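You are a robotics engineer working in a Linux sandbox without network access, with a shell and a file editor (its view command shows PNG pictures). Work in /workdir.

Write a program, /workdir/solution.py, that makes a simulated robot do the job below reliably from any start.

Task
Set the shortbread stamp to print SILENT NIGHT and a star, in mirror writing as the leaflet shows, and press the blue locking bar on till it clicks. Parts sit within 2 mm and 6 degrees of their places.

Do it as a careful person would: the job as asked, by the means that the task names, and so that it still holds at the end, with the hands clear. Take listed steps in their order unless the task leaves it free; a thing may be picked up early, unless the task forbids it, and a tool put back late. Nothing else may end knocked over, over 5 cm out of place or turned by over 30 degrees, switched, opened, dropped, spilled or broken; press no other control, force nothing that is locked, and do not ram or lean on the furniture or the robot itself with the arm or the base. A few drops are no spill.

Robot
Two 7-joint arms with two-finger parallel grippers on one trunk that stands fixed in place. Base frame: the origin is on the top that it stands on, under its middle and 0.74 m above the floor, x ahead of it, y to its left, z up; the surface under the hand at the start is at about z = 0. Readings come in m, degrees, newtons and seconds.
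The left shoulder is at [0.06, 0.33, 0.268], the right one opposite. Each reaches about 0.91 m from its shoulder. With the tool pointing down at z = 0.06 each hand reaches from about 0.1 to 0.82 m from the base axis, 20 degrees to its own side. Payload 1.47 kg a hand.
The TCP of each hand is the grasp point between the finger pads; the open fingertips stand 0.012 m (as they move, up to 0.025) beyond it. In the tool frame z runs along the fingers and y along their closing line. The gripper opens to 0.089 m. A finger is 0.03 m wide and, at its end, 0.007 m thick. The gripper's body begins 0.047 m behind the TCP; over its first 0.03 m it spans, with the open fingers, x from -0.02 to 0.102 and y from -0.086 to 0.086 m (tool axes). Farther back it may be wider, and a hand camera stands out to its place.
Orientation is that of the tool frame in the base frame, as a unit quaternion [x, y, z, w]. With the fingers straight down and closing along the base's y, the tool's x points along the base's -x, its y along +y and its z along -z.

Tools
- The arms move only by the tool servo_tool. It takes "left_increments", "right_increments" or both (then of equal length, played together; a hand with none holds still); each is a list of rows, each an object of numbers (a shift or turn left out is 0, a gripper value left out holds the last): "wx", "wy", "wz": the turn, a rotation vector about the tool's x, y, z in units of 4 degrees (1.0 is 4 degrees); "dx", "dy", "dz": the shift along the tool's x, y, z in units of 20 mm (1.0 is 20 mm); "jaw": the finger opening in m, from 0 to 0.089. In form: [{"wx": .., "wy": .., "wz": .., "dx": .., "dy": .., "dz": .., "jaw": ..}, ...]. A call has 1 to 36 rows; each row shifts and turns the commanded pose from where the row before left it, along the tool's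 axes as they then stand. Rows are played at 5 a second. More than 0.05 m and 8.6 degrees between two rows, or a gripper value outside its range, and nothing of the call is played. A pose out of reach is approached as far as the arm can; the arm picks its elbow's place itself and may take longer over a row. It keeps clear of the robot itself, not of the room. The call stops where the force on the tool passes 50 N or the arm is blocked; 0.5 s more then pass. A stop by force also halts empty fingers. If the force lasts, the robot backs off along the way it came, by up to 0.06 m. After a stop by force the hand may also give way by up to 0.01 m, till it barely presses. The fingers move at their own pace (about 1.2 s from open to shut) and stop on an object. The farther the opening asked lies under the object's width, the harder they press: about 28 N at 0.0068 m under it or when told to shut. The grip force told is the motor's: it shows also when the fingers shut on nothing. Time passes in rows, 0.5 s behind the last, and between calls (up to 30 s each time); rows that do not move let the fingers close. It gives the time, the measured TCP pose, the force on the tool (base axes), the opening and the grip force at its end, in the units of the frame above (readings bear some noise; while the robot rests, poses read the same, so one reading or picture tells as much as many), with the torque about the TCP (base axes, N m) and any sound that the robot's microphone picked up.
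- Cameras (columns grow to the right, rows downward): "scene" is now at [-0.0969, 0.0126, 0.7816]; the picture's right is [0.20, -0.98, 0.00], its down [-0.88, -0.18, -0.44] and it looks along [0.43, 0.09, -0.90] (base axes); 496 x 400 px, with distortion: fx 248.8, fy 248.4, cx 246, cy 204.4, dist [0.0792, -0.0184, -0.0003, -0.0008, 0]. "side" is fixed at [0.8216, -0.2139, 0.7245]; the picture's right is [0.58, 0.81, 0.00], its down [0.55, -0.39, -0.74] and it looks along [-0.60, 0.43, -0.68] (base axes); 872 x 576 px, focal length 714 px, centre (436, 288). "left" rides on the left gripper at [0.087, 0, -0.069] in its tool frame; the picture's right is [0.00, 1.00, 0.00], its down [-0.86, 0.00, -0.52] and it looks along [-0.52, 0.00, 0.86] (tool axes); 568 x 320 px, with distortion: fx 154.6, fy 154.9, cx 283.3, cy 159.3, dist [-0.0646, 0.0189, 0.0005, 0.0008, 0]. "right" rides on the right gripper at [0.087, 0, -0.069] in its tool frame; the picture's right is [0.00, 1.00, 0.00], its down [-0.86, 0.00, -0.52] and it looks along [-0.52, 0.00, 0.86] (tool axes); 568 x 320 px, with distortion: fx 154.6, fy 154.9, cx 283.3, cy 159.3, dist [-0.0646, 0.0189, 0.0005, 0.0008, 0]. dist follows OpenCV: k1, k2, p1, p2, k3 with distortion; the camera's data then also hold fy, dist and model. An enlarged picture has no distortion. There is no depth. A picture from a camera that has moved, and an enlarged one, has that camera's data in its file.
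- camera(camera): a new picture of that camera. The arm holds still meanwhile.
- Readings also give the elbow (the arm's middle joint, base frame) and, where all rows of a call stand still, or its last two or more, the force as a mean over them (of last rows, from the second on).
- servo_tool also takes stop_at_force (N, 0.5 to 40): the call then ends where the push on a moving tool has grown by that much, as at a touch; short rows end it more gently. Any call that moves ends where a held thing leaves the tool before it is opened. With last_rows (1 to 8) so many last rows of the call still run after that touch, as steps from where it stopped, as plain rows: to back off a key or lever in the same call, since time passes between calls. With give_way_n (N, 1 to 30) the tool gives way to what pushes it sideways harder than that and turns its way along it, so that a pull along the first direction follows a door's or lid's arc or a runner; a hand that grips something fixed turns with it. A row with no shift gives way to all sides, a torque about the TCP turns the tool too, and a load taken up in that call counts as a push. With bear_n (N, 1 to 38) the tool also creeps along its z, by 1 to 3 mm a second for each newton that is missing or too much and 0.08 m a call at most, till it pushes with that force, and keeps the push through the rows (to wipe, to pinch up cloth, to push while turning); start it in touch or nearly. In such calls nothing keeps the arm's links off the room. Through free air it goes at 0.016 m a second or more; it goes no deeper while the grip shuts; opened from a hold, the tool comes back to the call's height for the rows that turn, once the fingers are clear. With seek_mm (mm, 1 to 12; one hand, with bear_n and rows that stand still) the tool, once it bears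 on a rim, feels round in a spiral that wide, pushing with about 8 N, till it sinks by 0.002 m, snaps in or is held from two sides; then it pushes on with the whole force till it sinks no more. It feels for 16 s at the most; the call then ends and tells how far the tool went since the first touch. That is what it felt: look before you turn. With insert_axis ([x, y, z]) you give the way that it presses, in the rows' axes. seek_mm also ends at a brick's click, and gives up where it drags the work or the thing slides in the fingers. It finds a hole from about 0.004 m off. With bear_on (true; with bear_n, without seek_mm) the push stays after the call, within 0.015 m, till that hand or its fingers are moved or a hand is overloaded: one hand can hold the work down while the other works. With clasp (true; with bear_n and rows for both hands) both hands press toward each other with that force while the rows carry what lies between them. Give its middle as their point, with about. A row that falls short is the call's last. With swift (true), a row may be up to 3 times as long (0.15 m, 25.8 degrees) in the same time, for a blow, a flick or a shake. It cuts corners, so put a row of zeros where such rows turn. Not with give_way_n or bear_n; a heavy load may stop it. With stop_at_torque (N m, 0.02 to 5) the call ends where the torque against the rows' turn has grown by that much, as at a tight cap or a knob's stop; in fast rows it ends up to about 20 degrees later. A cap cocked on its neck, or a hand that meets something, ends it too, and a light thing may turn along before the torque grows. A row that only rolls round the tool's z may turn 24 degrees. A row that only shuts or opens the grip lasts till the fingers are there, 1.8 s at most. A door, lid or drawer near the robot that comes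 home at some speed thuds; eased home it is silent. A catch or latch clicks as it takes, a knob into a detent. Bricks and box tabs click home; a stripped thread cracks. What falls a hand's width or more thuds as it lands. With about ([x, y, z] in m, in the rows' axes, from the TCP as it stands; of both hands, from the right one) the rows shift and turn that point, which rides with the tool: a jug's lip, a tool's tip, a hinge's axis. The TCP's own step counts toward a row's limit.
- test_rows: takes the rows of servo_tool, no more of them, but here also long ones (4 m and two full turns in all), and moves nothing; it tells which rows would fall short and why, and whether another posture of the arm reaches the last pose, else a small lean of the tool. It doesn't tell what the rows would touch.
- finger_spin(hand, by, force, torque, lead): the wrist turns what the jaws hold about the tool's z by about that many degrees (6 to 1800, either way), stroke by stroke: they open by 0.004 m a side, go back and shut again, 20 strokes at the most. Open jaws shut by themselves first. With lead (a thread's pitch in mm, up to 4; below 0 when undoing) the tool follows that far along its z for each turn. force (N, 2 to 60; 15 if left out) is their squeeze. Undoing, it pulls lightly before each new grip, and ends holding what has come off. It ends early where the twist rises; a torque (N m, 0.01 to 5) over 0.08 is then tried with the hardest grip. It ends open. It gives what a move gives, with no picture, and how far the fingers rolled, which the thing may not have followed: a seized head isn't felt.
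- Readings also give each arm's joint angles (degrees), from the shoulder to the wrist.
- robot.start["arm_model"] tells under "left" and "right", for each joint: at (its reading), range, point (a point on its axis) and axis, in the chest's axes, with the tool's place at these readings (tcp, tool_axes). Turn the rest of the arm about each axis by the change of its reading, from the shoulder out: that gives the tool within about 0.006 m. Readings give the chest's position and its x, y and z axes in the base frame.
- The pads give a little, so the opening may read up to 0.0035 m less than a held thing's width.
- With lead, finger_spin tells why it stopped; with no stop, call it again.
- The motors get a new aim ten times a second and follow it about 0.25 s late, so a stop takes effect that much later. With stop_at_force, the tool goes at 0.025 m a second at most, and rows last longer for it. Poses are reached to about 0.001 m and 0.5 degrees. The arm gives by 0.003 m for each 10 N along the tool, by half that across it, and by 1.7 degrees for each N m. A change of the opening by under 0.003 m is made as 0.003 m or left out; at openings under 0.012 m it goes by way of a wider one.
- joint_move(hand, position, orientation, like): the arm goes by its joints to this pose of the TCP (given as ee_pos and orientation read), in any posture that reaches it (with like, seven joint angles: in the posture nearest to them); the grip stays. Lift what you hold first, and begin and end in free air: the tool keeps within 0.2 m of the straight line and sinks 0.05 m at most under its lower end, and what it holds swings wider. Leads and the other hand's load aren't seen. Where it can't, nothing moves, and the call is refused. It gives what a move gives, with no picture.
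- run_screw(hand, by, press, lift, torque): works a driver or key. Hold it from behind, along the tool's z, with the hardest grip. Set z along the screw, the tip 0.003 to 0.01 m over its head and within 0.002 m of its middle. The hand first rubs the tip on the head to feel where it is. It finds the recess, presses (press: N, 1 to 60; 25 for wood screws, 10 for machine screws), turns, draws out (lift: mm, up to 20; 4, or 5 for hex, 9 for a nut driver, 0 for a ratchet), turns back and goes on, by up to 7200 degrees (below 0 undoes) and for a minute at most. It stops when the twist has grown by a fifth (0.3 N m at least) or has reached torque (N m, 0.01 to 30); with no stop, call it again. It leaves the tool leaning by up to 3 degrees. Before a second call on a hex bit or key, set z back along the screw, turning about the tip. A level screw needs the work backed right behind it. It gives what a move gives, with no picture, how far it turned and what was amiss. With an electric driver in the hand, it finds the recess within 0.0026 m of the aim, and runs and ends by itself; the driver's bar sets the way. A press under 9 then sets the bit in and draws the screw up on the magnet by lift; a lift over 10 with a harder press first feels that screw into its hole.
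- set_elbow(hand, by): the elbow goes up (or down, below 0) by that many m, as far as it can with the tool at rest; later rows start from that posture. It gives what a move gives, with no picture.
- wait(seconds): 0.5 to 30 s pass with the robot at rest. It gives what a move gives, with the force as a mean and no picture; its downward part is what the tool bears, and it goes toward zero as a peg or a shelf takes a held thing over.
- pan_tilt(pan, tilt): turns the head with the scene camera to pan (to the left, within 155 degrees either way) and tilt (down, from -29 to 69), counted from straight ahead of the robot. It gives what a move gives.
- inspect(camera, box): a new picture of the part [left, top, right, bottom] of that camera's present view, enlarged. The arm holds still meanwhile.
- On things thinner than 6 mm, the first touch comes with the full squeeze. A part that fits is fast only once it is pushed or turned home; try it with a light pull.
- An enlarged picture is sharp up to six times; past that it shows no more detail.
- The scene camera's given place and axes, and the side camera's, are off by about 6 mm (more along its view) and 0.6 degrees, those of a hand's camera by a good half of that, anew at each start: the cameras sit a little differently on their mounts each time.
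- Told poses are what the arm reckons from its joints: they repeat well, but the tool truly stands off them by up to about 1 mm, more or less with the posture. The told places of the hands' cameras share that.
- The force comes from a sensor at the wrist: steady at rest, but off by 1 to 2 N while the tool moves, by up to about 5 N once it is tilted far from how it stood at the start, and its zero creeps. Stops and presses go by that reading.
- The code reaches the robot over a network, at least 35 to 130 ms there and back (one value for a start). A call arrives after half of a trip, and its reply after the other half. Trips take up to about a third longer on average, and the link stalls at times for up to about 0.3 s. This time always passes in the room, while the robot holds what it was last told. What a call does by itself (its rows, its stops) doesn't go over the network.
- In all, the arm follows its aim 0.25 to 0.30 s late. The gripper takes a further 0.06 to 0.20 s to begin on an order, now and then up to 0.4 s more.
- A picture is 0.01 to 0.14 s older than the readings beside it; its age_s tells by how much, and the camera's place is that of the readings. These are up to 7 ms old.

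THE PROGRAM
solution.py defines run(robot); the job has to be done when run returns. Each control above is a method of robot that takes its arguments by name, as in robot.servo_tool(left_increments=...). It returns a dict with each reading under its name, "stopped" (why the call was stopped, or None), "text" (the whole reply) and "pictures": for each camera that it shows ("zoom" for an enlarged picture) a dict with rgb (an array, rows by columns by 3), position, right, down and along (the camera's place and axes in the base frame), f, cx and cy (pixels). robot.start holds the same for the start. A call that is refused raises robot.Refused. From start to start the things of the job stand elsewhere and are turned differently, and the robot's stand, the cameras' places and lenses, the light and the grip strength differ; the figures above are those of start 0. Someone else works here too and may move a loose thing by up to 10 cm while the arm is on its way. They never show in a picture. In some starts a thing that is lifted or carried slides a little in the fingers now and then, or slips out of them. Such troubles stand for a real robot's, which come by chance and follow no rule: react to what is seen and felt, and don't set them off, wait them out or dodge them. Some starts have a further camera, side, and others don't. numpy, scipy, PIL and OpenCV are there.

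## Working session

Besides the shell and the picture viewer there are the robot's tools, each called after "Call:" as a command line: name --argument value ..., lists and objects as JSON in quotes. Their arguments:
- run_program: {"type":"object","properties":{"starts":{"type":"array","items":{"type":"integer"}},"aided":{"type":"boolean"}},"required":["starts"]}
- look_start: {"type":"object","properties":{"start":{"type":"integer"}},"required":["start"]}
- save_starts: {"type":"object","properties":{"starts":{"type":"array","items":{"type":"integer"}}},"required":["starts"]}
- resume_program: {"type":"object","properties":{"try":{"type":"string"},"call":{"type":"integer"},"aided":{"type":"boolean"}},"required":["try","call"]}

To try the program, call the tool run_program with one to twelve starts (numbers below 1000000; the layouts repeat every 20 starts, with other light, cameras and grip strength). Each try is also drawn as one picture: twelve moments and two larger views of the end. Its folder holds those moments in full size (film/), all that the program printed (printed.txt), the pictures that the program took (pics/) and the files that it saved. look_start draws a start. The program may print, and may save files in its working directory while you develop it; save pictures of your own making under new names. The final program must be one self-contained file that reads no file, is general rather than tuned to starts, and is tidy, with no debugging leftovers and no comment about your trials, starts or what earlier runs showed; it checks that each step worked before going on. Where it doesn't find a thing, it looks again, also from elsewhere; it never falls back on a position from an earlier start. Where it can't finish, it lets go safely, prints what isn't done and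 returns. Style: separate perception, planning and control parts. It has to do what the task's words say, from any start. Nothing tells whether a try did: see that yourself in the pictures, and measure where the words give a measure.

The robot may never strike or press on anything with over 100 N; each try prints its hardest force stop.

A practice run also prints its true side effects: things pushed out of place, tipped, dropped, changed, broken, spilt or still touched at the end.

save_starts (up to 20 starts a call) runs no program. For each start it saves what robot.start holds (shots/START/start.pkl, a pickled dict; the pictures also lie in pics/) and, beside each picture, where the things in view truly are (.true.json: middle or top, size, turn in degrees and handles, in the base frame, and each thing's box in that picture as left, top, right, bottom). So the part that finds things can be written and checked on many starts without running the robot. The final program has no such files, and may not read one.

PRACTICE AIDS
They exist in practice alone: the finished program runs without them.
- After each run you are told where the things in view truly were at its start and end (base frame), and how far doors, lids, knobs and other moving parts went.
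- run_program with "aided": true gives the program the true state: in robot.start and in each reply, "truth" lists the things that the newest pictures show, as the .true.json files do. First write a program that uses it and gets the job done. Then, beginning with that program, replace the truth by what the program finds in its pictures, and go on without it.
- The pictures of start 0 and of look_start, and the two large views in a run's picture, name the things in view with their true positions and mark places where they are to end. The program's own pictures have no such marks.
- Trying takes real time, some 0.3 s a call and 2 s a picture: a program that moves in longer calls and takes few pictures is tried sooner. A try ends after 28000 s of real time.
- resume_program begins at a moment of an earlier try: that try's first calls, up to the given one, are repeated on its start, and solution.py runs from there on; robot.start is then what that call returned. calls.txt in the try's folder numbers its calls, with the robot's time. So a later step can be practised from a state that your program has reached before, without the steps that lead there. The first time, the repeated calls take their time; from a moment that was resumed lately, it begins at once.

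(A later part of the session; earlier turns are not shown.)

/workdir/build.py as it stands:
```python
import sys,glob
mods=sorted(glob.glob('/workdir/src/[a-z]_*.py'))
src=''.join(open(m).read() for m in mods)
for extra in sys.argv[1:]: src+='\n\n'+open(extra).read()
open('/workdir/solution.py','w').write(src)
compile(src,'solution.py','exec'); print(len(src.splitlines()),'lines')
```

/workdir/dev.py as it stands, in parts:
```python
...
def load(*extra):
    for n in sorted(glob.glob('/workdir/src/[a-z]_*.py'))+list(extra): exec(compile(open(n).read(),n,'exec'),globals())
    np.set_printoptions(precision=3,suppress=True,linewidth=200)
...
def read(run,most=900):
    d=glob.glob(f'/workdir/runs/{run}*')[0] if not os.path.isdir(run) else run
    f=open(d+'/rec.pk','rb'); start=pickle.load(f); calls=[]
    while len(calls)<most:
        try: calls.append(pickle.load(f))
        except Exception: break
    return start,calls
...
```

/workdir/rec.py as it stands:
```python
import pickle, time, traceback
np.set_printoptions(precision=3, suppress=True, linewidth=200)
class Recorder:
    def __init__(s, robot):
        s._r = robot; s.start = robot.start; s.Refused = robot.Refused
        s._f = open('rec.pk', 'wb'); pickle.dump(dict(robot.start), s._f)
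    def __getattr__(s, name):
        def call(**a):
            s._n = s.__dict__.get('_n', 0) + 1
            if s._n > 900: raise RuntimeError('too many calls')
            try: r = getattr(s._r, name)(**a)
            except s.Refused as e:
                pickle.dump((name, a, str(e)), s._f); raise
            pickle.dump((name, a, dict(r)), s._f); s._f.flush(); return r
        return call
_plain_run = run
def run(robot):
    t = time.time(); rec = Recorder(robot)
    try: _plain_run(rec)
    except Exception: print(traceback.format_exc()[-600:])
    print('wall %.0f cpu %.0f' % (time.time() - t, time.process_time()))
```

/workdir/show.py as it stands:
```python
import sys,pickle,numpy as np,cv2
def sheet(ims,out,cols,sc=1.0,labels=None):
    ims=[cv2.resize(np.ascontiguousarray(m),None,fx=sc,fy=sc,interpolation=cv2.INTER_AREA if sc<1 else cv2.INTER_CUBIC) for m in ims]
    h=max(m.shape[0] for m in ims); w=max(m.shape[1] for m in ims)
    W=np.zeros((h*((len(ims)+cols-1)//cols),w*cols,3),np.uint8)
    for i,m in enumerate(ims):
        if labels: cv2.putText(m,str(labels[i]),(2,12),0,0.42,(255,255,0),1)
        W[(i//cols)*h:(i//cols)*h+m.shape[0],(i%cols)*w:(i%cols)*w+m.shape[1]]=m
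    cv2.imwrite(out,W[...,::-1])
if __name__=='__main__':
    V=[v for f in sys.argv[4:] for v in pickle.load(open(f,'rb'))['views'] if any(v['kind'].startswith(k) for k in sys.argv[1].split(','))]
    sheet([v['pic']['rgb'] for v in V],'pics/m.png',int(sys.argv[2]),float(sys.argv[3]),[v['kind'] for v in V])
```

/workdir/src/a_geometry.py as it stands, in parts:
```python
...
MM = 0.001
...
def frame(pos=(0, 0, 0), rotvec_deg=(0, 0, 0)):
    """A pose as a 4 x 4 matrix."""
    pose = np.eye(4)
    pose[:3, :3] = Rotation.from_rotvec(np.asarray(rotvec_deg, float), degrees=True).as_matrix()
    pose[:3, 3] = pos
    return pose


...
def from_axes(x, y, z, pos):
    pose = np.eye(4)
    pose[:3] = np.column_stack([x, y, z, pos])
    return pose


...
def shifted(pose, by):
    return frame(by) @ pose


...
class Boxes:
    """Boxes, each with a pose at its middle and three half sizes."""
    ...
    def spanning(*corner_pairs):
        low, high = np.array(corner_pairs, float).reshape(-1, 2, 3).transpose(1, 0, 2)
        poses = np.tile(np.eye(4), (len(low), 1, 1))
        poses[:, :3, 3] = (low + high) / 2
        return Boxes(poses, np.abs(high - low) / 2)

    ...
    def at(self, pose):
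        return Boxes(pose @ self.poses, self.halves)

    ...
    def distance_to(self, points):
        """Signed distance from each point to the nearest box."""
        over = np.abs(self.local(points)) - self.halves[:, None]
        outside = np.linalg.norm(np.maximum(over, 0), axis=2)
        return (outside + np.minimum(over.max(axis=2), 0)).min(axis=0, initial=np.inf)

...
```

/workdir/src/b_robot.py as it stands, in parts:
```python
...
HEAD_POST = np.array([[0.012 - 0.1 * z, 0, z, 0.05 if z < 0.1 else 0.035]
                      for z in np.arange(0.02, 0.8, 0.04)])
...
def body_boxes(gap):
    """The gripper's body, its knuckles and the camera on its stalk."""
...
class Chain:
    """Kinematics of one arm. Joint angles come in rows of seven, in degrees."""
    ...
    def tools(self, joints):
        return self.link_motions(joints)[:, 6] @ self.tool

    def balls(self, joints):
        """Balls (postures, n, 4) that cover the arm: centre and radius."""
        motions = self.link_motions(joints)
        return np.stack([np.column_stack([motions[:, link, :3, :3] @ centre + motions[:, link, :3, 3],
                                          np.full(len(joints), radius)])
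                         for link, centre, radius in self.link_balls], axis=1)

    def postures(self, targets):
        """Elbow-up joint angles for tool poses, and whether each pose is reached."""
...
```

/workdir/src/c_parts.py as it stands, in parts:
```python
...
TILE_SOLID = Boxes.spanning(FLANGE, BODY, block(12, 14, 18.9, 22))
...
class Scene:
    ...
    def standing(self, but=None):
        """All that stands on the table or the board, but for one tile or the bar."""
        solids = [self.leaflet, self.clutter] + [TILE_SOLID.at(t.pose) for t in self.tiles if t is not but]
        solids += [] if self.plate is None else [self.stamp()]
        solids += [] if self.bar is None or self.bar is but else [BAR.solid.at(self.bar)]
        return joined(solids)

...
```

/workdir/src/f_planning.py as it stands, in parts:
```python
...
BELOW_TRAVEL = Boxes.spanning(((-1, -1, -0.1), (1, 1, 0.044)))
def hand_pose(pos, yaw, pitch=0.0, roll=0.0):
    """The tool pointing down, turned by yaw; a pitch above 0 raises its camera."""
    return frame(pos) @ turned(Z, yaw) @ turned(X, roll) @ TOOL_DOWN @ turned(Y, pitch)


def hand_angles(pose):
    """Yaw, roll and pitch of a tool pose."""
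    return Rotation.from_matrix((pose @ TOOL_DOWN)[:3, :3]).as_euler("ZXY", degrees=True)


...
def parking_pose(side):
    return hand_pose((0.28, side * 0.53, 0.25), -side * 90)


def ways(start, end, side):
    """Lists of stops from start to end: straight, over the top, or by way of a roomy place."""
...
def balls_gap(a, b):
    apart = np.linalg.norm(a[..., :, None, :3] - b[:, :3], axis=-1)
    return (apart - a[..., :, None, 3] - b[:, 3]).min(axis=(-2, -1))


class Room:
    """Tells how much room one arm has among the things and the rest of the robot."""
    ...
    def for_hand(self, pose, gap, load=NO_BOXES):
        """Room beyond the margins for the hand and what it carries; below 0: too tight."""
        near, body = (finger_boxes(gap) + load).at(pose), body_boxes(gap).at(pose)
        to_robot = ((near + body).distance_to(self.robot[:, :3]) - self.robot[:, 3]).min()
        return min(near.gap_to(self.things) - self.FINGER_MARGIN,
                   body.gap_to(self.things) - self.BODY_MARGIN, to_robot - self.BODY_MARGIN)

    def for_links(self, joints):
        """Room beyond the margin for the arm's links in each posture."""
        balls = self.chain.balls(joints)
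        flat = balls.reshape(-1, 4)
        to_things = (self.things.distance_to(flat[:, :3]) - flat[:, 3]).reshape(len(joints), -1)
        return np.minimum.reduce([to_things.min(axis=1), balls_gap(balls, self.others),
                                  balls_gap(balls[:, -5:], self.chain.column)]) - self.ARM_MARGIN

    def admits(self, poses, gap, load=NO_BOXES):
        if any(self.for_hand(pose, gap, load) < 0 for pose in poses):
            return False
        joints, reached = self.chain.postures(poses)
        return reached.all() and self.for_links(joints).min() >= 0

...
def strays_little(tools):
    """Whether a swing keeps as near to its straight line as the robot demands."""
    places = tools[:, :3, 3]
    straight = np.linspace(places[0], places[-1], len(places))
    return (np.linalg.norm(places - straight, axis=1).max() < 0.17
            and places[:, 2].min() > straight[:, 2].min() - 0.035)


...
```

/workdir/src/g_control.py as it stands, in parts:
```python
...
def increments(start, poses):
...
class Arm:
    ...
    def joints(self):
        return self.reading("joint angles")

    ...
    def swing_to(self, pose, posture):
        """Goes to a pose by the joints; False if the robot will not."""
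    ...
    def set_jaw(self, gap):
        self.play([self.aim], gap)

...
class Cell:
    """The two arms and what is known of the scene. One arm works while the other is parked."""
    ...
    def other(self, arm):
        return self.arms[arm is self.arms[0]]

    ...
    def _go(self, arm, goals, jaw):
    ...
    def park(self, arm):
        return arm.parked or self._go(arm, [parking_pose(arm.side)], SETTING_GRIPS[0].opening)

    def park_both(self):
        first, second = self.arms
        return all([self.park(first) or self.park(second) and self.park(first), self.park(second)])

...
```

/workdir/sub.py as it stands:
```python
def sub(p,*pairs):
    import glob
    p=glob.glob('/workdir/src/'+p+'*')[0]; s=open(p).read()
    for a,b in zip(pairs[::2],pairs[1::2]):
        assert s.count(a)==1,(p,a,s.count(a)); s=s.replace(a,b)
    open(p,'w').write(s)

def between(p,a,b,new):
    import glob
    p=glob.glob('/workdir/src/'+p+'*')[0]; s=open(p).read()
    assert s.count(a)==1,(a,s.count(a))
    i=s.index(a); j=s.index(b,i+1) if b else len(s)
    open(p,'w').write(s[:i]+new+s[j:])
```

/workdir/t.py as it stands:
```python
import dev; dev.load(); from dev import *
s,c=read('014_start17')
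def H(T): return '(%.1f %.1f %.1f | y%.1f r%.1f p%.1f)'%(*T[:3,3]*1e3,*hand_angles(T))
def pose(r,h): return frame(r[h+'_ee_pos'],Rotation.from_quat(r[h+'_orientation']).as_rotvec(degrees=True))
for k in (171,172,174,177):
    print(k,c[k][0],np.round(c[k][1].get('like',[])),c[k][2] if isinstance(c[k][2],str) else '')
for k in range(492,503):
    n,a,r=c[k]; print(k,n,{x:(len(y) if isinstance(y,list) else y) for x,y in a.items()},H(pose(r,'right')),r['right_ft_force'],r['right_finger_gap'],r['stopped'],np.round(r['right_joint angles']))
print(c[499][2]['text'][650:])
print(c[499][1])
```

```bash
cd /workdir; cat >> t.py <<'EOF'
print('----')
print(c[499][2]['text'])
for k in (497,498,500): print(k,c[k][2]['time_s'],[l for l in c[k][2]['text'].split('\n') if not l.startswith(('left_','right_','chest','head','time'))])
print(c[499][2]['time_s'],c[496][2]['time_s'])
import collections,re
cnt=collections.Counter()
for run in ('014_start17','014_start18','014_start9','014_start0'):
    for n,a,r in read(run)[1]:
        if isinstance(r,dict):
            for l in r['text'].split('\n'):
                if not l.startswith(('left_','right_','chest','head','time')): cnt[n+': '+re.sub(r'[-\d.]+','#',l)[:200]]+=1
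        else: cnt[n+' REFUSED '+r[:100]]+=1
for l,v in cnt.most_common(): print(v,l)
EOF
python3 t.py | sed -n '/^----/,$p'
```

```text
----
time_s: 705.2
left_ee_pos: [0.28, 0.5301, 0.2497]
left_orientation: [0.708, 0.707, 0.0, 0.0]
left_ft_force: [-0.2, -0.4, 0.0]
left_moment: [0.08, -0.04, 0.02]
left_finger_gap: 0.0288
left_gripper_force: 0.0
left_joint angles: [-41.6, -35.5, -0.5, 144.9, -0.3, 70.6, 47.9]
left_elbow: [-0.036, 0.246, 0.537]
right_ee_pos: [0.2569, 0.0016, 0.0755]
right_orientation: [-0.036, 0.999, 0.002, 0.0]
right_ft_force: [0.4, 0.2, 0.1]
right_moment: [-0.05, 0.05, 0.02]
right_finger_gap: 0.024
right_gripper_force: 0.1
right_joint angles: [50.1, -0.2, 9.1, 145.8, 0.2, 34.2, -125.0]
right_elbow: [0.0861, -0.2862, 0.5609]
right joints allow a turn about the tool's z of: [300.0, -50.0]
chest position: [0.0001, 0.0001, 0.2679]
chest axes: [[1.0, 0.0, 0.0], [0.0, 1.0, 0.0], [0.0, 0.0, 1.0]]
head pan, tilt: [-0.7, 62.1]
497 701.9 ["right joints allow a turn about the tool's z of: [300.0, -50.0]", 'heard: snap']
498 703.8 ["right joints allow a turn about the tool's z of: [300.0, -50.0]"]
500 706.9 ["right joints allow a turn about the tool's z of: [300.0, -50.0]"]
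705.2 698.9
711 servo_tool: left joints allow a turn about the tool's z of: [#, #]
677 inspect: # times; it has an f, cx and cy of its own
302 servo_tool: right joints allow a turn about the tool's z of: [#, #]
111 test_rows: every row is in reach
80 servo_tool: stopped in row # (left hand): the force on the tool changed by as much as was asked; the commanded pose now lies on the row's line, as far along as the tool got
50 servo_tool: hardest press of base, trunk or arm so far: # N
43 joint_move: hardest press of base, trunk or arm so far: # N
28 servo_tool: stopped in row # (right hand): the force on the tool changed by as much as was asked; the commanded pose now lies on the row's line, as far along as the tool got
28 servo_tool: stops so far: #
23 joint_move: stops so far: #, the hardest at # N
22 servo_tool: stops so far: #, the hardest at # N
20 joint_move: stops so far: #
11 joint_move REFUSED it found no way there; nothing moved
6 joint_move: the left wrist leant on something, up to # N
3 servo_tool: heard: snap
2 joint_move: stopped (left hand): the force on the tool passed its limit at # N (the readings are from after the stop); the commanded pose is now the measured one
1 joint_move: stopped (left hand): the held thing left the tool; the commanded pose is now the measured one
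1 joint_move: stopped (left hand): the arm was blocked; the commanded pose is now the measured one
1 servo_tool: stopped in row # (right hand): the held thing left the tool; the commanded pose is now the measured one
1 test_rows: right hand would fall short: row #, # (row #: the arm would meet the robot's body; short by # m and # degrees; no clear posture reaches the last pose from here; it does with the tool turned by [#, #, 
```

```bash
cd /workdir; cat > t.py <<'EOF'
import dev; dev.load(); from dev import *
def H(T): return '(%.1f %.1f %.1f | y%.1f r%.1f p%.1f)'%(*T[:3,3]*1e3,*hand_angles(T))
def pose(r,h): return frame(r[h+'_ee_pos'],Rotation.from_quat(r[h+'_orientation']).as_rotvec(degrees=True))
rows=[]
for run in ('013_start0','013_start14','013_start17','013_start9','014_start17','014_start18','014_start9','014_start0'):
    s,c=read(run,500)
    chest=from_axes(*np.array(s["chest axes"],float),s["chest position"])
    ch={h:Chain(s['arm_model'][h],chest) for h in('left','right')}
    for k,(n,a,r) in enumerate(c):
        if n=='test_rows' and 'fall short' in r['text']: print(run,k,r['text'][:330])
        if n=='joint_move':
            j=np.array([a['like']]); b=ch[a['hand']].balls(j); T=ch[a['hand']].tools(j)[0]
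            hand=(body_boxes(0.029).at(T).distance_to(HEAD_POST[:,:3])-HEAD_POST[:,3]).min()
            col=ch[a['hand']].column
            rows.append((isinstance(r,str),balls_gap(b,HEAD_POST)[0],hand,balls_gap(b[:,-5:],col)[0],(body_boxes(0.029).at(T).distance_to(col[:,:3])-col[:,3]).min(),run,k,H(T),np.round(j[0])))
            if isinstance(r,dict) and 'leant' in r['text']: print('leant',run,k,H(T),re.search('leant.*',r['text'])[0])
for col in (1,2,3,4):
    print('col',col)
    for r in sorted(rows,key=lambda r:r[col])[:6]: print(r[0],np.round(np.array(r[1:5])*1e3),*r[5:])
print('refused')
for r in rows:
    if r[0]: print(r[0],np.round(np.array(r[1:5])*1e3),*r[5:])
EOF
python3 t.py
```

```text
leant 014_start18 331 (280.0 530.0 250.0 | y-90.0 r0.0 p0.0) leant on something, up to 89 N
leant 014_start18 332 (216.8 -63.9 168.8 | y61.0 r-0.0 p-5.0) leant on something, up to 23 N
leant 014_start18 435 (280.0 530.0 250.0 | y-90.0 r0.0 p0.0) leant on something, up to 59 N
leant 014_start18 436 (216.5 -63.7 168.8 | y60.9 r-0.0 p-5.0) leant on something, up to 8 N
014_start9 333 right hand would fall short: row 3, 4 (row 3: the arm would meet the robot's body; short by 0.012 m and 0.0 degrees; no clear posture reaches the last pose from here; it does with the tool turned by [2.0, 10.0, 11.0] degrees about the base axes)
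col 1
False [ 16.  35. 163. 226.] 014_start9 27 (147.4 -44.6 169.7 | y160.0 r0.0 p20.0) [ 85. -17.   0. 148. -27.  44.  83.]
False [ 16.  35. 163. 226.] 013_start9 27 (147.4 -44.6 169.7 | y160.0 r0.0 p20.0) [ 85. -17.   0. 148. -27.  44.  83.]
False [ 21.  34. 149. 212.] 014_start18 27 (150.5 -29.4 169.8 | y160.0 r0.0 p20.0) [ 84. -20.   0. 151. -26.  44.  82.]
True [ 22. 100. 113. 157.] 014_start17 171 (263.8 129.4 97.9 | y-150.0 r-0.0 p60.0) [ 83.   0.   0. 155. -57.  72. 156.]
True [ 22. 100. 113. 157.] 014_start17 182 (263.8 129.4 97.9 | y-150.0 r-0.0 p60.0) [ 83.   0.   0. 155. -57.  72. 156.]
False [ 26.  82. 201. 283.] 014_start0 10 (171.9 110.1 169.5 | y-140.0 r-0.0 p20.0) [ 79.  -7.   0. 141. -23.  33.  57.]
col 2
False [ 21.  34. 149. 212.] 014_start18 27 (150.5 -29.4 169.8 | y160.0 r0.0 p20.0) [ 84. -20.   0. 151. -26.  44.  82.]
False [ 16.  35. 163. 226.] 014_start9 27 (147.4 -44.6 169.7 | y160.0 r0.0 p20.0) [ 85. -17.   0. 148. -27.  44.  83.]
False [ 16.  35. 163. 226.] 013_start9 27 (147.4 -44.6 169.7 | y160.0 r0.0 p20.0) [ 85. -17.   0. 148. -27.  44.  83.]
False [79. 36. 60. 78.] 014_start0 44 (130.1 154.4 116.7 | y60.0 r0.0 p-15.0) [ 79. -42.   0. 170. -11.  64. -35.]
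False [ 82.  38. 129. 188.] 014_start17 118 (181.9 34.6 93.0 | y3.1 r-0.0 p-0.0) [  68.  -15.    0.  158.   -0.   37. -109.]
False [ 27.  38. 104. 140.] 014_start18 10 (144.9 -56.1 169.5 | y-180.0 r-0.0 p20.0) [ 86. -35.   0. 160. -24.  56. 100.]
col 3
False [40. 41. 18. 85.] 014_start0 151 (132.5 -114.6 94.5 | y-136.3 r21.9 p21.7) [ 96. -37.   0. 175. -40.  52.  76.]
False [108. 338.  35.  24.] 014_start9 331 (190.1 -365.4 88.3 | y-102.8 r-0.0 p45.0) [ -63.  -27.    0.  173.   28.   74. -158.]
False [125.  92.  42.  91.] 014_start9 240 (147.1 131.9 85.7 | y-14.5 r0.3 p4.4) [  64.  -38.    0.  174.    4.   47. -134.]
False [189. 189.  43. 104.] 014_start9 140 (241.7 190.2 84.8 | y119.7 r0.0 p-0.0) [ 38. -37.   0. 175.  -0.  42. -23.]
False [190. 361.  43.  97.] 014_start9 159 (281.6 -387.8 84.8 | y-135.7 r-0.0 p-0.0) [-15. -37.   0. 175.  -0.  42. -59.]
False [217. 339.  44. 102.] 014_start17 303 (290.2 -346.4 84.8 | y-111.5 r-0.0 p-0.0) [ -4. -36.   0. 175.  -0.  42. -73.]
col 4
False [108. 338.  35.  24.] 014_start9 331 (190.1 -365.4 88.3 | y-102.8 r-0.0 p45.0) [ -63.  -27.    0.  173.   28.   74. -158.]
False [151. 161.  47.  39.] 014_start18 278 (184.3 206.4 87.8 | y-79.1 r-0.0 p15.0) [ 53. -38.   0. 173.  -8.  59. 158.]
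False [229. 261.  52.  55.] 014_start18 350 (242.9 -299.0 87.9 | y-30.2 r-0.0 p15.0) [   1.  -36.    0.  172.    9.   57. -154.]
False [174. 142.  46.  59.] 014_start9 126 (156.4 185.5 88.3 | y-7.0 r0.2 p18.3) [  44.  -37.    0.  173.   12.   60. -151.]
False [ 51. 411.  90.  60.] 014_start9 304 (191.5 -438.4 160.0 | y79.3 r-0.1 p-26.9) [-62. -42.   0. 164.  17.  81.  32.]
False [156. 357.  54.  60.] 014_start0 46 (198.7 419.0 116.6 | y180.0 r0.0 p-15.0) [-25. -47.   0. 172.  -7.  69. -21.]
refused
True [ 22. 100. 113. 157.] 014_start17 171 (263.8 129.4 97.9 | y-150.0 r-0.0 p60.0) [ 83.   0.   0. 155. -57.  72. 156.]
True [ 27. 118. 114. 144.] 014_start17 172 (263.8 129.2 159.9 | y-150.0 r-0.0 p60.0) [ 84. -12.   0. 155. -53.  79. 146.]
True [ 27. 118. 114. 144.] 014_start17 174 (263.8 129.2 159.9 | y-150.0 r-0.0 p60.0) [ 84. -12.   0. 155. -53.  79. 146.]
True [ 27. 118. 114. 144.] 014_start17 177 (263.8 129.2 159.9 | y-150.0 r-0.0 p60.0) [ 84. -12.   0. 155. -53.  79. 146.]
True [ 27. 118. 114. 144.] 014_start17 180 (263.8 129.2 159.9 | y-150.0 r-0.0 p60.0) [ 84. -12.   0. 155. -53.  79. 146.]
True [ 22. 100. 113. 157.] 014_start17 182 (263.8 129.4 97.9 | y-150.0 r-0.0 p60.0) [ 83.   0.   0. 155. -57.  72. 156.]
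True [ 38. 128. 152. 137.] 014_start17 183 (263.8 129.1 280.0 | y-150.0 r-0.0 p60.0) [ 88. -28.   0. 148. -50.  95. 130.]
True [ 38. 128. 152. 137.] 014_start17 185 (263.8 129.1 280.0 | y-150.0 r-0.0 p60.0) [ 88. -28.   0. 148. -50.  95. 130.]
True [ 38. 128. 152. 137.] 014_start17 188 (263.8 129.1 280.0 | y-150.0 r-0.0 p60.0) [ 88. -28.   0. 148. -50.  95. 130.]
True [ 38. 128. 152. 137.] 014_start17 191 (263.8 129.1 280.0 | y-150.0 r-0.0 p60.0) [ 88. -28.   0. 148. -50.  95. 130.]
True [240. 336. 196. 172.] 014_start9 303 (329.4 -326.3 92.1 | y60.0 r0.0 p45.0) [ 22.   5.   0. 141. -27.  74. 159.]
```

```bash
cd /workdir; cat > t.py <<'EOF'
import dev; dev.load(); from dev import *
def H(T): return '(%.0f %.0f %.0f | y%.0f r%.0f p%.0f)'%(*T[:3,3]*1e3,*hand_angles(T))
s,c=read('014_start0',60)
class R: pass
r=R(); r.start=s
cell=Cell(r)
for n,a,x in c[:53]:
    if isinstance(x,dict): cell.link.readings.update(x)
L=cell.arms[1]; L.aim=L.pose
room=Room(L.chain,BELOW_TRAVEL,cell.other(L).balls())
print(H(L.pose),L.joints, H(cell.arms[0].pose))
for stops in ways(L.aim,parking_pose(1),1):
    P,ok=L.chain.postures(stops); out=[]
    for a,b in zip([L.joints,*P],P):
        leg=np.linspace(a,b,30); T=L.chain.tools(leg)
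        out.append('links %.0f hand %.0f %s'%(room.for_links(leg).min()*1e3,min(room.for_hand(t,L.gap) for t in T)*1e3,strays_little(T)))
    print([H(x) for x in stops[:-1]],ok,out)
print(room.for_links(L.joints[None]),room.for_hand(L.pose,L.gap))
EOF
python3 t.py
```

```text
(158 -120 121 | y90 r0 p-0) [ 76.    6.8   1.7 127.7  -0.3  45.6 -12.4] (280 -530 250 | y90 r0 p0)
[] [ True] ['links 49 hand 21 False']
['(158 -120 160 | y90 r0 p-0)'] [ True  True] ['links 49 hand 9 True', 'links 52 hand 9 False']
['(158 -120 160 | y90 r0 p-0)', '(310 120 160 | y180 r0 p-0)'] [ True  True  True] ['links 49 hand 9 True', 'links 52 hand 9 True', 'links 104 hand 44 True']
['(158 -120 160 | y90 r0 p-0)', '(310 320 160 | y180 r0 p-0)'] [ True  True  True] ['links 49 hand 9 True', 'links 52 hand 9 True', 'links 91 hand 44 True']
['(158 -120 280 | y90 r0 p-0)'] [ True  True] ['links 49 hand 3 True', 'links 63 hand 36 False']
['(280 530 280 | y-90 r0 p-0)'] [ True  True] ['links 49 hand 21 False', 'links 103 hand 44 True']
['(158 -120 280 | y90 r0 p-0)', '(280 530 280 | y-90 r0 p-0)'] [ True  True  True] ['links 49 hand 3 True', 'links 63 hand 36 False', 'links 103 hand 44 True']
['(158 -120 280 | y90 r0 p-0)', '(310 120 280 | y180 r0 p-0)', '(280 530 280 | y-90 r0 p-0)'] [ True  True  True  True] ['links 49 hand 3 True', 'links 63 hand 36 True', 'links 103 hand 44 True', 'links 103 hand 44 True']
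['(158 -120 280 | y90 r0 p-0)', '(310 320 280 | y180 r0 p-0)', '(280 530 280 | y-90 r0 p-0)'] [ True  True  True  True] ['links 49 hand 3 True', 'links 63 hand 36 True', 'links 103 hand 44 True', 'links 103 hand 44 True']
[0.049] 0.02133679347434799
```

```bash
cd /workdir; cp -r src src_v2; cat > t.py <<'EOF'
from sub import sub,between
sub('a_','import functools\n','import functools\nimport heapq\n')
sub('c_','''BEYOND_THE_WORK =''','''OVERHEAD_SHELF = Boxes.spanning(((0.455, -1, 0.615), (1, 1, 1.3)))
BACK_OF_THE_TABLE = Boxes.spanning(((0.65, -1, 0), (1, 1, 1.3)))
BEYOND_THE_WORK =''',
'''        """All that stands on the table or the board, but for one tile or the bar."""
        solids = [self.leaflet, self.clutter] + [TILE_SOLID.at(t.pose) for t in self.tiles if t is not but]
''','''        """All that stands on the table or the board, but for one tile or the bar."""
        solids = [OVERHEAD_SHELF, BACK_OF_THE_TABLE, self.leaflet, self.clutter]
        solids += [TILE_SOLID.at(tile.pose) for tile in self.tiles if tile is not but]
''')
between('f_','def ways(','def balls_gap','''def stops_between(start, end, side):
    """Tool poses at which a route may stop: over its two ends, and at roomy places."""
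    for height in (0.16, 0.28):
        yield from (shifted(pose, Z * (height - pose[2, 3])) for pose in (start, end) if pose[2, 3] < height - 0.01)
        yield from (hand_pose((0.31, side * y, height), 180) for y in (-0.06, 0.12, 0.32))


''')
between('f_','    def postures_along','def strays_little','''    def lets_swing(self, start, end, gap, load):
        """Whether the arm is free to go from one posture straight to another."""
        joints = np.linspace(start, end, 2 + int(self.swing_length(start, end) / 0.012))
        links, tools = self.for_links(joints), self.chain.tools(joints)
        if links.min() < min(0, links[0] - MM) or not strays_little(tools):
            return False
        ends = min(self.for_hand(tool, gap, load) for tool in tools[[0, -1]])
        spare = min(12 * MM, 0.5 * ends, ends - MM)
        return all(self.for_hand(tool, gap, load) >= spare for tool in tools[1:-1])

    def swing_length(self, start, end):
        return float(np.linalg.norm((end - start) * self.JOINT_LEVERS))

    def route(self, joints, goal, stops, gap, load):
        """The shortest list of (tool pose, posture) that leads from these joints to the goal; or None."""
        poses = [goal, *stops]
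        postures, usable = self.chain.postures(poses)
        usable &= self.for_links(postures) >= 0
        unvisited = {k for k in np.flatnonzero(usable) if self.for_hand(poses[k], gap, load) >= 0}
        legs = []

        def branch(path, length):
            here = postures[path[-1]] if path else joints
            for k in unvisited:
                so_far = length + self.swing_length(here, postures[k]) + 0.15
                heapq.heappush(legs, (so_far + self.swing_length(postures[k], postures[0]), so_far, (*path, k)))

        branch((), 0.0)
        while legs and 0 in unvisited:
            _, length, path = heapq.heappop(legs)
            here = postures[path[-2]] if path[1:] else joints
            if path[-1] in unvisited and self.lets_swing(here, postures[path[-1]], gap, load):
                if path[-1] == 0:
                    return [(poses[k], postures[k]) for k in path]
                unvisited.remove(path[-1])
                branch(path, length)
        return None


''')
between('g_','    def _go(','    def park(self','''    def _go(self, arm, goals, jaw):
        room = Room(arm.chain, BELOW_TRAVEL + self.scene.standing(), self.other(arm).balls())
        roomy = (goal for goal in goals if room.admits([goal], jaw or arm.gap, arm.load_boxes))
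        if not any(self._swing(arm, room, goal) for goal in itertools.islice(roomy, 4)):
            return False
        if jaw and abs(arm.gap - jaw) > 2 * MM:
            arm.set_jaw(jaw)
        return True

    @staticmethod
    def _swing(arm, room, goal):
        stops = list(stops_between(arm.aim, goal, arm.side))
        while route := room.route(arm.joints, goal, stops, arm.gap, arm.load_boxes):
            refused = next((pose for pose, posture in route if not arm.swing_to(pose, posture)), None)
            if refused is None or refused is goal:
                return refused is None
            stops = [stop for stop in stops if stop is not refused]
        return False

''')
sub('g_','''        self.park(self.other(arm))
        return self._go(arm, goals, jaw)''','''        return self.park(self.other(arm)) and self._go(arm, goals, jaw)''')
EOF
python3 t.py; cat > exp7.py <<'EOF'
def _plain_run(robot):
    cell = Cell(robot)
    print(cell.park_both())
    rng = np.random.default_rng(1)
    def H(T): return '(%.0f %.0f %.0f | y%.0f r%.0f p%.0f)'%(*T[:3,3]*1e3,*hand_angles(T))
    for arm in cell.arms:
        cell.park(cell.other(arm))
        n = 0
        while n < 90:
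            pose = hand_pose((rng.uniform(0.15,0.38), arm.side*rng.uniform(-0.1,0.45), rng.uniform(0.11,0.16)), rng.uniform(0,360), rng.uniform(-33,60), rng.uniform(-30,30)*(rng.random()<0.4))
            room = Room(arm.chain, BELOW_TRAVEL + cell.scene.standing(), cell.other(arm).balls())
            if not room.admits([pose], arm.gap): continue
            j = arm.chain.postures([pose])[0][0]
            if abs(j[6]) < 100 and rng.random() < 0.7: continue
            n += 1
            t = time.process_time()
            ok = cell._go(arm, [pose], None)
            if not ok:
                print(arm.name, 'NO', H(pose), np.round(j), 'from', np.round(arm.joints), 'cpu %.1f' % (time.process_time()-t))
                rows = increments(arm.aim, [pose])
                try: print('   ', cell.link.call('test_rows', **{arm.name+'_increments': rows})['text'][:300])
                except Trouble as e: print(e)
EOF
python3 build.py rec.py exp7.py
```

```text
2162 lines
```

Call:
run_program --starts '[17]'

```text
start 17: the program ran to its end; ended at 831 s after 227 calls; force stops 0; side effects: none; picture: runs/016_start17/film.png
truly, at the start (base frame, m): stamp plate middle [0.252, 0.002, 0.024], turned 3.0 degrees; letter s tile middle [0.227, -0.159, 0.021], turned 24.0 degrees; letter i tile middle [0.415, 0.255, 0.021], turned 93.0 degrees; letter l tile middle [0.278, 0.132, 0.021], turned -115.0 degrees; letter e tile middle [0.471, 0.146, 0.011], turned -94.0 degrees; letter n tile middle [0.349, -0.326, 0.021], turned -175.0 degrees; letter t tile middle [0.407, 0.162, 0.021], turned -163.0 degrees; letter n tile middle [0.29, -0.345, 0.021], turned 68.0 degrees; letter i tile middle [0.364, 0.271, 0.021], turned 81.0 degrees; letter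 g tile middle [0.436, -0.155, 0.021], turned -135.0 degrees; letter h tile middle [0.251, 0.311, 0.021], turned -133.0 degrees; letter t tile middle [0.234, 0.153, 0.021], turned 98.0 degrees; star tile middle [0.203, -0.291, 0.021], turned 87.0 degrees; locking bar middle [0.4, 0.0, 0.025], turned -90.0 degrees; shortbread stamp leaflet middle [0.578, 0.026, 0.133], turned -91.0 degrees; letter j tile middle [0.334, -0.14, 0.021], turned -175.0 degrees
truly, at the end (base frame, m): stamp plate middle [0.252, 0.002, 0.024], turned 3.0 degrees; letter s tile middle [0.227, -0.159, 0.021], turned 24.0 degrees; letter i tile middle [0.415, 0.255, 0.021], turned 93.0 degrees; letter l tile middle [0.278, 0.132, 0.021], turned -115.0 degrees; letter e tile middle [0.471, 0.146, 0.011], turned -94.0 degrees; letter n tile middle [0.349, -0.326, 0.021], turned -175.0 degrees; letter t tile middle [0.407, 0.162, 0.021], turned -163.0 degrees; letter n tile middle [0.29, -0.345, 0.021], turned 68.0 degrees; letter i tile middle [0.364, 0.271, 0.021], turned 81.0 degrees; letter g tile middle [0.436, -0.155, 0.021], turned -135.0 degrees; letter h tile middle [0.251, 0.311, 0.021], turned -133.0 degrees; letter t tile middle [0.234, 0.153, 0.021], turned 98.0 degrees; star tile middle [0.203, -0.291, 0.021], turned 87.0 degrees; locking bar middle [0.4, 0.0, 0.025], turned -90.0 degrees; green work board middle [0.305, 0.0, 0.009], turned -90.0 degrees; letter j tile middle [0.334, -0.14, 0.021], turned -175.0 degrees
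True
wall 867 cpu 19
```

```bash
cd /workdir; cat > t.py <<'EOF'
import dev; dev.load(); from dev import *
def H(T): return '(%.0f %.0f %.0f | y%.0f r%.0f p%.0f)'%(*T[:3,3]*1e3,*hand_angles(T))
def pose(r,h): return frame(r[h+'_ee_pos'],Rotation.from_quat(r[h+'_orientation']).as_rotvec(degrees=True))
for run in ('016_start17','014_start17','014_start9','013_start17','013_start14','014_start18'):
    s,c=read(run,600); last=s
    for k,(n,a,r) in enumerate(c):
        if n=='joint_move':
            h=a['hand']; T=frame(a['position'],Rotation.from_quat(a['orientation']).as_rotvec(degrees=True)); j=np.array(a['like'])
            load=last[h+'_gripper_force']>5
            d=0 if isinstance(r,str) else np.abs(np.array(r[h+'_joint angles'])-j).max()
            if isinstance(r,str) or d>8 or (abs(hand_angles(T)[2])>35 and (abs(j[6])>125 or load)) or (isinstance(r,dict) and 'leant' in r['text']):
                print(run,k,h[0],'REF' if isinstance(r,str) else 'ok ','load' if load else '    ',H(T),np.round(j).astype(int),'from',np.round(last[h+'_joint angles']).astype(int),'d%.0f'%d)
        if isinstance(r,dict) and 'left_ee_pos' in r: last=r
EOF
python3 t.py
```

```text
016_start17 10 r ok       (215 -18 142 | y-70 r-0 p57) [  38  -20    0  165   83   53 -137] from [ 10 -40   0 171 -20  49 -86] d1
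016_start17 14 r ok       (235 40 120 | y102 r0 p-4) [ 64  -4   0 142   4  39 139] from [  18  -18   -3  154   37   61 -130] d9
016_start17 21 r ok       (358 91 280 | y-0 r0 p-9) [  58    4    0  106   -8   67 -119] from [ -39  -34   -2  161   10   69 -114] d10
016_start17 28 r ok       (295 -239 112 | y-69 r0 p40) [  -7  -17    0  159   39   65 -144] from [-53 -46  -1 166   7  80   1] d1
016_start17 32 r ok       (310 60 160 | y180 r0 p-0) [ 57   3   0 125   0  52  57] from [ 45   6   3 134  51  46 118] d9
016_start17 36 r ok       (375 -9 134 | y139 r-15 p24) [ 54  -1   0 139 -44  38 133] from [ 43  -5   5 141   8  35 152] d11
016_start17 38 r ok       (257 -50 124 | y-19 r9 p56) [  28   12    0  131   42   82 -162] from [  19  -45    0  170    2   59 -157] d2
016_start17 41 r ok       (335 -49 141 | y-71 r0 p50) [  23   -5    0  147   65   57 -133] from [ 39 -23   1 151   0  52  40] d5
016_start17 42 r ok       (310 60 160 | y180 r0 p-0) [ 57   3   0 125   0  52  57] from [  28   -5   -5  147   65   57 -133] d14
016_start17 45 r ok       (198 -209 149 | y-25 r0 p48) [   8  -18    0  155   24   86 -158] from [ 51   3   6 125   0  52  58] d1
016_start17 46 r ok       (305 -132 111 | y60 r-25 p37) [  56   10    0  130  -23   80 -164] from [   9  -18   -1  154   24   86 -158] d2
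016_start17 47 r ok       (224 -281 137 | y-40 r0 p35) [  -8  -29    0  161   18   79 -156] from [  53   10    2  130  -24   80 -164] d2
016_start17 53 r ok       (233 -198 128 | y-48 r0 p52) [  -1  -13    0  157   36   80 -154] from [ 56 -15   0 146 -16  81 159] d4
016_start17 54 r ok       (318 -357 155 | y98 r-0 p59) [ 37 -15   0 158 -50  80 148] from [   3  -13   -4  157   36   79 -154] d3
016_start17 55 r ok       (299 -103 138 | y-34 r0 p47) [  19    3    0  136   37   77 -147] from [ 33 -16   3 158 -49  80 147] d6
016_start17 57 r ok       (264 46 136 | y-75 r-1 p60) [  42   -3    0  152   95   51 -141] from [  76  -32    0  165   -9   34 -155] d2
016_start17 60 r ok       (235 -38 116 | y157 r0 p42) [ 82  -5   0 148 -48  61 138] from [ 52 -30   2 173 -79  28 115] d5
016_start17 62 r ok       (314 -11 142 | y-65 r0 p54) [  28   -1    0  145   68   60 -137] from [ 64   4  -7 124   0  52  57] d16
016_start17 66 r ok       (314 -315 114 | y50 r12 p37) [ 14   0   0 139 -12  78 147] from [-28 -32   0 158  10  62  44] d5
016_start17 70 r ok       (184 -435 123 | y-39 r-29 p51) [ -28    1    0  144   -8   91 -151] from [ 48 -18   1 156 -39  43 -74] d11
016_start17 75 r ok       (179 -159 144 | y122 r22 p53) [ 81   0   0 141 -21  92 138] from [ 69 -13   5 148   5  38 160] d4
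016_start17 78 r ok       (287 -217 160 | y-41 r0 p60) [  -4    2    0  138   31   93 -158] from [  59  -21    0  159   71   38 -114] d8
016_start17 79 r ok       (255 -231 115 | y103 r9 p56) [ 60   0   0 147 -30  83 150] from [   3    2   -8  138   32   93 -158] d22
016_start17 80 r ok       (271 -211 121 | y115 r-0 p37) [ 56 -21   0 160 -34  67 142] from [ 38   1  22 147 -30  84 150] d3
016_start17 85 r ok       (233 -367 127 | y87 r0 p50) [ 38 -30   0 170 -36  80 150] from [  40  -36   -2  165   14   39 -157] d0
016_start17 86 r ok       (279 -75 159 | y139 r-0 p49) [ 77  -3   0 140 -44  76 142] from [ 38 -30   0 170 -36  80 150] d2
016_start17 87 r ok       (232 -129 128 | y-62 r0 p56) [   9  -18    0  164   56   71 -147] from [ 75  -4   2 141 -44  76 142] d2
016_start17 93 r ok       (336 -138 148 | y84 r0 p51) [ 53  15   0 118 -24  93 158] from [ 35 -45   1 170 -37  62 158] d1
016_start17 95 r ok       (289 -15 150 | y168 r10 p49) [ 78  -1   0 141 -56  66 123] from [ 50 -13   4 148  16  54  48] d9
016_start17 98 r ok       (162 -110 141 | y8 r0 p55) [  39    3    0  138   26   90 -161] from [ 65  -9   5 145  -2  44  64] d14
016_start17 100 r ok       (253 19 113 | y-115 r18 p53) [  63  -12    0  160 -159   24  145] from [ 64   3  -6 125   0  52  57] d1
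016_start17 128 l ok       (352 439 141 | y76 r0 p42) [ -39    3    0  132   25   82 -154] from [ -46  -22    1  156   12   74 -164] d2
016_start17 132 l ok       (186 305 143 | y-102 r-19 p39) [ 50 -34   0 166 -19  88 129] from [  61  -20    1  157   -3   42 -124] d3
016_start17 133 l ok       (289 -80 131 | y176 r-0 p56) [ 80   8   0 137 -78  55 137] from [ 47 -35   3 166 -18  87 128] d2
016_start17 142 l ok       (232 140 125 | y-98 r0 p46) [ 67   1   0 139 -22  82 161] from [  36   12    3  122   25   66 -141] d5
016_start17 145 l ok       (266 285 130 | y58 r27 p44) [  -9   -2    0  143   19   86 -129] from [  43  -21    0  156  -19   28 -139] d3
016_start17 146 l ok       (290 108 160 | y20 r21 p53) [  25   16    0  118   24   98 -133] from [  -6   -2   -3  143   19   86 -129] d1
016_start17 147 l ok       (290 108 145 | y20 r21 p53) [  25   17    0  118   24   96 -134] from [  24   15    1  118   24   98 -132] d2
016_start17 148 l ok       (290 108 280 | y20 r21 p53) [  24    7    0  109   25  114 -126] from [  24   17    2  118   24   96 -133] d2
016_start17 149 l ok       (282 -58 114 | y-11 r0 p42) [  47   30    0   99   24   87 -152] from [  22    7    2  109   25  114 -126] d3
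016_start17 156 l ok       (265 -79 135 | y-177 r26 p41) [ 72  -3   0 146 -88  33 161] from [ 54 -25  -2 167  30  16 -48] d7
016_start17 158 l ok       (165 -5 126 | y-105 r2 p25) [ 80   3   0 131 -13  69 162] from [ 31 -32   1 165 -14  77 160] d8
016_start17 159 l ok       (355 34 140 | y92 r-0 p49) [  32   -9    0  153   85   39 -128] from [ 72   3   8 131 -13  69 162] d3
016_start17 161 l ok       (264 415 151 | y-90 r0 p55) [ 27 -32   0 169 -47  80 143] from [ 38 -23   2 151   1  52  39] d2
016_start17 162 l ok       (257 -48 129 | y49 r0 p52) [  40    5    0  138   65   61 -137] from [ 25 -32   2 170 -47  79 142] d0
016_start17 164 l ok       (230 206 138 | y59 r0 p36) [   3  -37    0  168   33   71 -135] from [ 78   3   1 125 -14  71 -29] d2
016_start17 167 l ok       (172 285 111 | y-96 r0 p37) [ 62 -41   0 173 -20  80 156] from [ -21  -34   -1  160    5   58 -129] d3
016_start17 169 l ok       (220 62 159 | y175 r0 p50) [ 88 -29   0 166 -64  58 127] from [  41   15    1  114   25   70 -138] d0
016_start17 172 l ok       (297 -74 140 | y-21 r0 p-10) [  62    2    0  133  -11   38 -131] from [ 47   1   7 140  30  14  67] d17
016_start17 173 l ok       (288 -32 129 | y98 r0 p59) [  49   -8    0  157  127   36 -151] from [  44    2   17  133  -11   38 -131] d3
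016_start17 175 l ok       (206 -74 138 | y55 r0 p51) [  52   -2    0  146   75   50 -132] from [-12 -48   1 170   0  68 110] d6
016_start17 178 l ok       (312 67 153 | y-76 r0 p55) [ 57  28   0 100 -16 105 165] from [  0 -41   2 166   5  67 125] d0
016_start17 196 l ok       (154 213 135 | y-133 r0 p49) [ 97 -27   0 165 -27  85 156] from [ 60   3  -3 125   1  52  57] d4
016_start17 212 l ok       (302 152 150 | y1 r0 p53) [  21   15    0  120   18   97 -164] from [ 39 -23   1 151   0  52  40] d2
016_start17 213 l ok       (271 223 127 | y-72 r0 p38) [ 43  -8   0 146 -17  78 161] from [  19   14    2  120   18   96 -163] d2
016_start17 220 l ok       (205 394 152 | y115 r0 p40) [ -69  -44    0  170   28   86 -144] from [ -30  -37   -2  166   14   53 -103] d4
016_start17 225 l ok       (310 -60 280 | y180 r0 p-0) [ 57  -3   0 112   0  71  57] from [ -10  -44   -3  168   -6   47 -162] d8
016_start17 226 l ok       (340 -5 148 | y-94 r0 p51) [ 64  34   0  89 -23 103 155] from [ 49  -3   8 111   0  72  57] d0
014_start17 16 r ok       (300 -38 427 | y90 r0 p18) [ 58  -3   0  86 -10 112 145] from [  51    1   -6  124   12   67 -140] d8
014_start17 171 l REF load (264 129 98 | y-150 r0 p60) [ 83   0   0 155 -57  72 156] from [ 30 -18   1 145   7  62  29] d0
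014_start17 172 l REF load (264 129 160 | y-150 r0 p60) [ 84 -12   0 155 -53  79 146] from [ 30 -18   1 145   7  62  29] d0
014_start17 174 l REF load (264 129 160 | y-150 r0 p60) [ 84 -12   0 155 -53  79 146] from [ 30 -18   1 145   7  62  29] d0
014_start17 177 l REF load (264 129 160 | y-150 r0 p60) [ 84 -12   0 155 -53  79 146] from [ 38 -23   2 151   1  52  39] d0
014_start17 180 l REF load (264 129 160 | y-150 r0 p60) [ 84 -12   0 155 -53  79 146] from [  2 -42   0 164   0  59   2] d0
014_start17 182 l REF load (264 129 98 | y-150 r0 p60) [ 83   0   0 155 -57  72 156] from [ 30 -24   0 131   6  83  31] d0
014_start17 183 l REF load (264 129 280 | y-150 r0 p60) [ 88 -28   0 148 -50  95 130] from [ 30 -24   0 131   6  83  31] d0
014_start17 185 l REF load (264 129 280 | y-150 r0 p60) [ 88 -28   0 148 -50  95 130] from [ 30 -24   0 131   6  83  31] d0
014_start17 188 l REF load (264 129 280 | y-150 r0 p60) [ 88 -28   0 148 -50  95 130] from [ 38 -30   1 136   1  74  39] d0
014_start17 191 l REF load (264 129 280 | y-150 r0 p60) [ 88 -28   0 148 -50  95 130] from [  2 -46   0 146   0  80   2] d0
014_start17 215 r ok       (434 -159 121 | y90 r0 p0) [ 25  -2   0 138   0  44 115] from [ 52 -10   2  94 -11 111 141] d12
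014_start17 232 l ok  load (336 171 98 | y30 r0 p60) [   7   22    0  123   31   89 -160] from [ 31 -17   0 145   7  62  28] d0
014_start17 246 l ok  load (237 37 93 | y3 r0 p0) [  59  -11    0  153    0   37 -118] from [ 34 -18   2 160   1  38 -26] d44
014_start17 266 r ok       (434 -158 121 | y90 r0 p0) [ 25  -2   0 138   0  44 115] from [ 60   6   0  76 -10 114 148] d14
014_start17 310 r ok  load (325 -31 93 | y3 r0 p-0) [  48    0    0  142    0   38 -135] from [ -3 -38  -1 174  -2  44 -71] d9
014_start17 348 l ok  load (297 -32 93 | y-177 r-0 p-0) [ 57   5   0 135   0  39  60] from [  2 -27   1 168   1  40  86] d9
014_start17 463 l ok       (300 -13 427 | y-90 r0 p18) [ 61   6   0  75  -9 114 148] from [ 53 -18   4 146   5  47 147] d10
014_start17 489 r ok  load (256 0 90 | y4 r0 p0) [  59   -3    0  145    0   37 -125] from [ 42  12   2 126   0  42 -46] d8
014_start9 230 l ok  load (249 -25 93 | y21 r0 p-0) [ 62   0   0 142   0  38 -97] from [ 46   1  -4 140   0  38  20] d10
014_start9 268 l ok  load (336 151 97 | y30 r0 p60) [   9   23    0  122   33   89 -159] from [  47  -36    0  163  -12   46 -124] d0
014_start9 282 l ok  load (170 -54 93 | y21 r0 p-0) [ 74   0   0 142   0  38 -85] from [ 37 -16   2 158   1  38 -23] d15
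014_start9 303 r REF load (330 -326 92 | y60 r0 p45) [ 22   5   0 141 -27  74 159] from [-60 -33  -2 170  18  65  29] d0
014_start9 305 r ok  load (330 -326 92 | y60 r0 p45) [ 22   5   0 141 -27  74 159] from [-62 -42   0 164  16  81  32] d6
014_start9 331 r ok       (190 -366 88 | y-103 r-0 p45) [ -63  -27    0  173   28   74 -158] from [ 53 -12   3 142   1  50  35] d4
013_start17 40 l ok       (300 40 427 | y-90 r0 p18) [ 57  -4   0  87 -10 112 145] from [  51    2   -4  123   12   67 -139] d9
013_start14 13 r ok       (219 106 189 | y-90 r0 p-5) [ 71   5   0 117  -2  63 -18] from [ 82 -16  -1 149 -24  34  58] d10
014_start18 100 l ok  load (170 -68 93 | y151 r0 p-0) [ 75   2   0 140   0  39  45] from [ 29 -18   0 160   0  38 -40] d9
014_start18 126 l ok       (422 120 85 | y118 r0 p-0) [ 30   4   0 139   0  37 -32] from [  64   10    5  131   -2   40 -139] d10
014_start18 299 l ok  load (276 -43 93 | y151 r-0 p-0) [ 60   5   0 136   0  39  31] from [ 26 -27   0 167   0  40  27] d9
014_start18 331 l ok       (280 530 250 | y-90 r-0 p0) [-42 -36   0 145   0  71  48] from [ 62  17   1  61  -9 118 150] d86
014_start18 332 l ok       (217 -64 169 | y61 r0 p-5) [ 70  -2   0 129  -5  56 -46] from [ 44   2  -7  85  -7 105 121] d13
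014_start18 335 l ok       (300 -11 427 | y-90 r0 p18) [ 61   6   0  76 -10 114 148] from [ 57  -2  13 129  -4  57 -47] d9
014_start18 414 l ok       (217 -64 169 | y61 r0 p-5) [ 70  -2   0 129  -5  56 -46] from [ 51  -2   7  85 -10 112 145] d14
014_start18 435 l ok       (280 530 250 | y-90 r-0 p0) [-42 -36   0 145   0  71  48] from [ 65  16  -2  61  -9 118 150] d89
014_start18 436 l ok       (217 -64 169 | y61 r0 p-5) [ 70  -2   0 129  -5  56 -46] from [ 47   2 -10  84  -7 105 122] d11
014_start18 487 l ok       (217 -64 169 | y61 r0 p-5) [ 70  -2   0 129  -5  56 -46] from [ 52  -2   6  85 -10 112 145] d13
014_start18 490 l ok       (216 -64 169 | y61 r0 p-5) [ 70  -2   0 129  -5  56 -46] from [ 57  -2  13 129  -4  56 -47] d13
014_start18 500 l ok       (280 530 250 | y-90 r-0 p0) [-42 -36   0 145   0  71  48] from [ 61  17   3  61 -10 118 151] d85
014_start18 501 l ok       (216 -64 169 | y61 r0 p-5) [ 70  -2   0 129  -5  56 -46] from [ 43   3  -5  83  -7 106 123] d15
014_start18 504 l ok       (300 -11 427 | y-90 r0 p18) [ 61   6   0  76 -10 114 148] from [ 56  -2  15 129  -4  56 -46] d11
```

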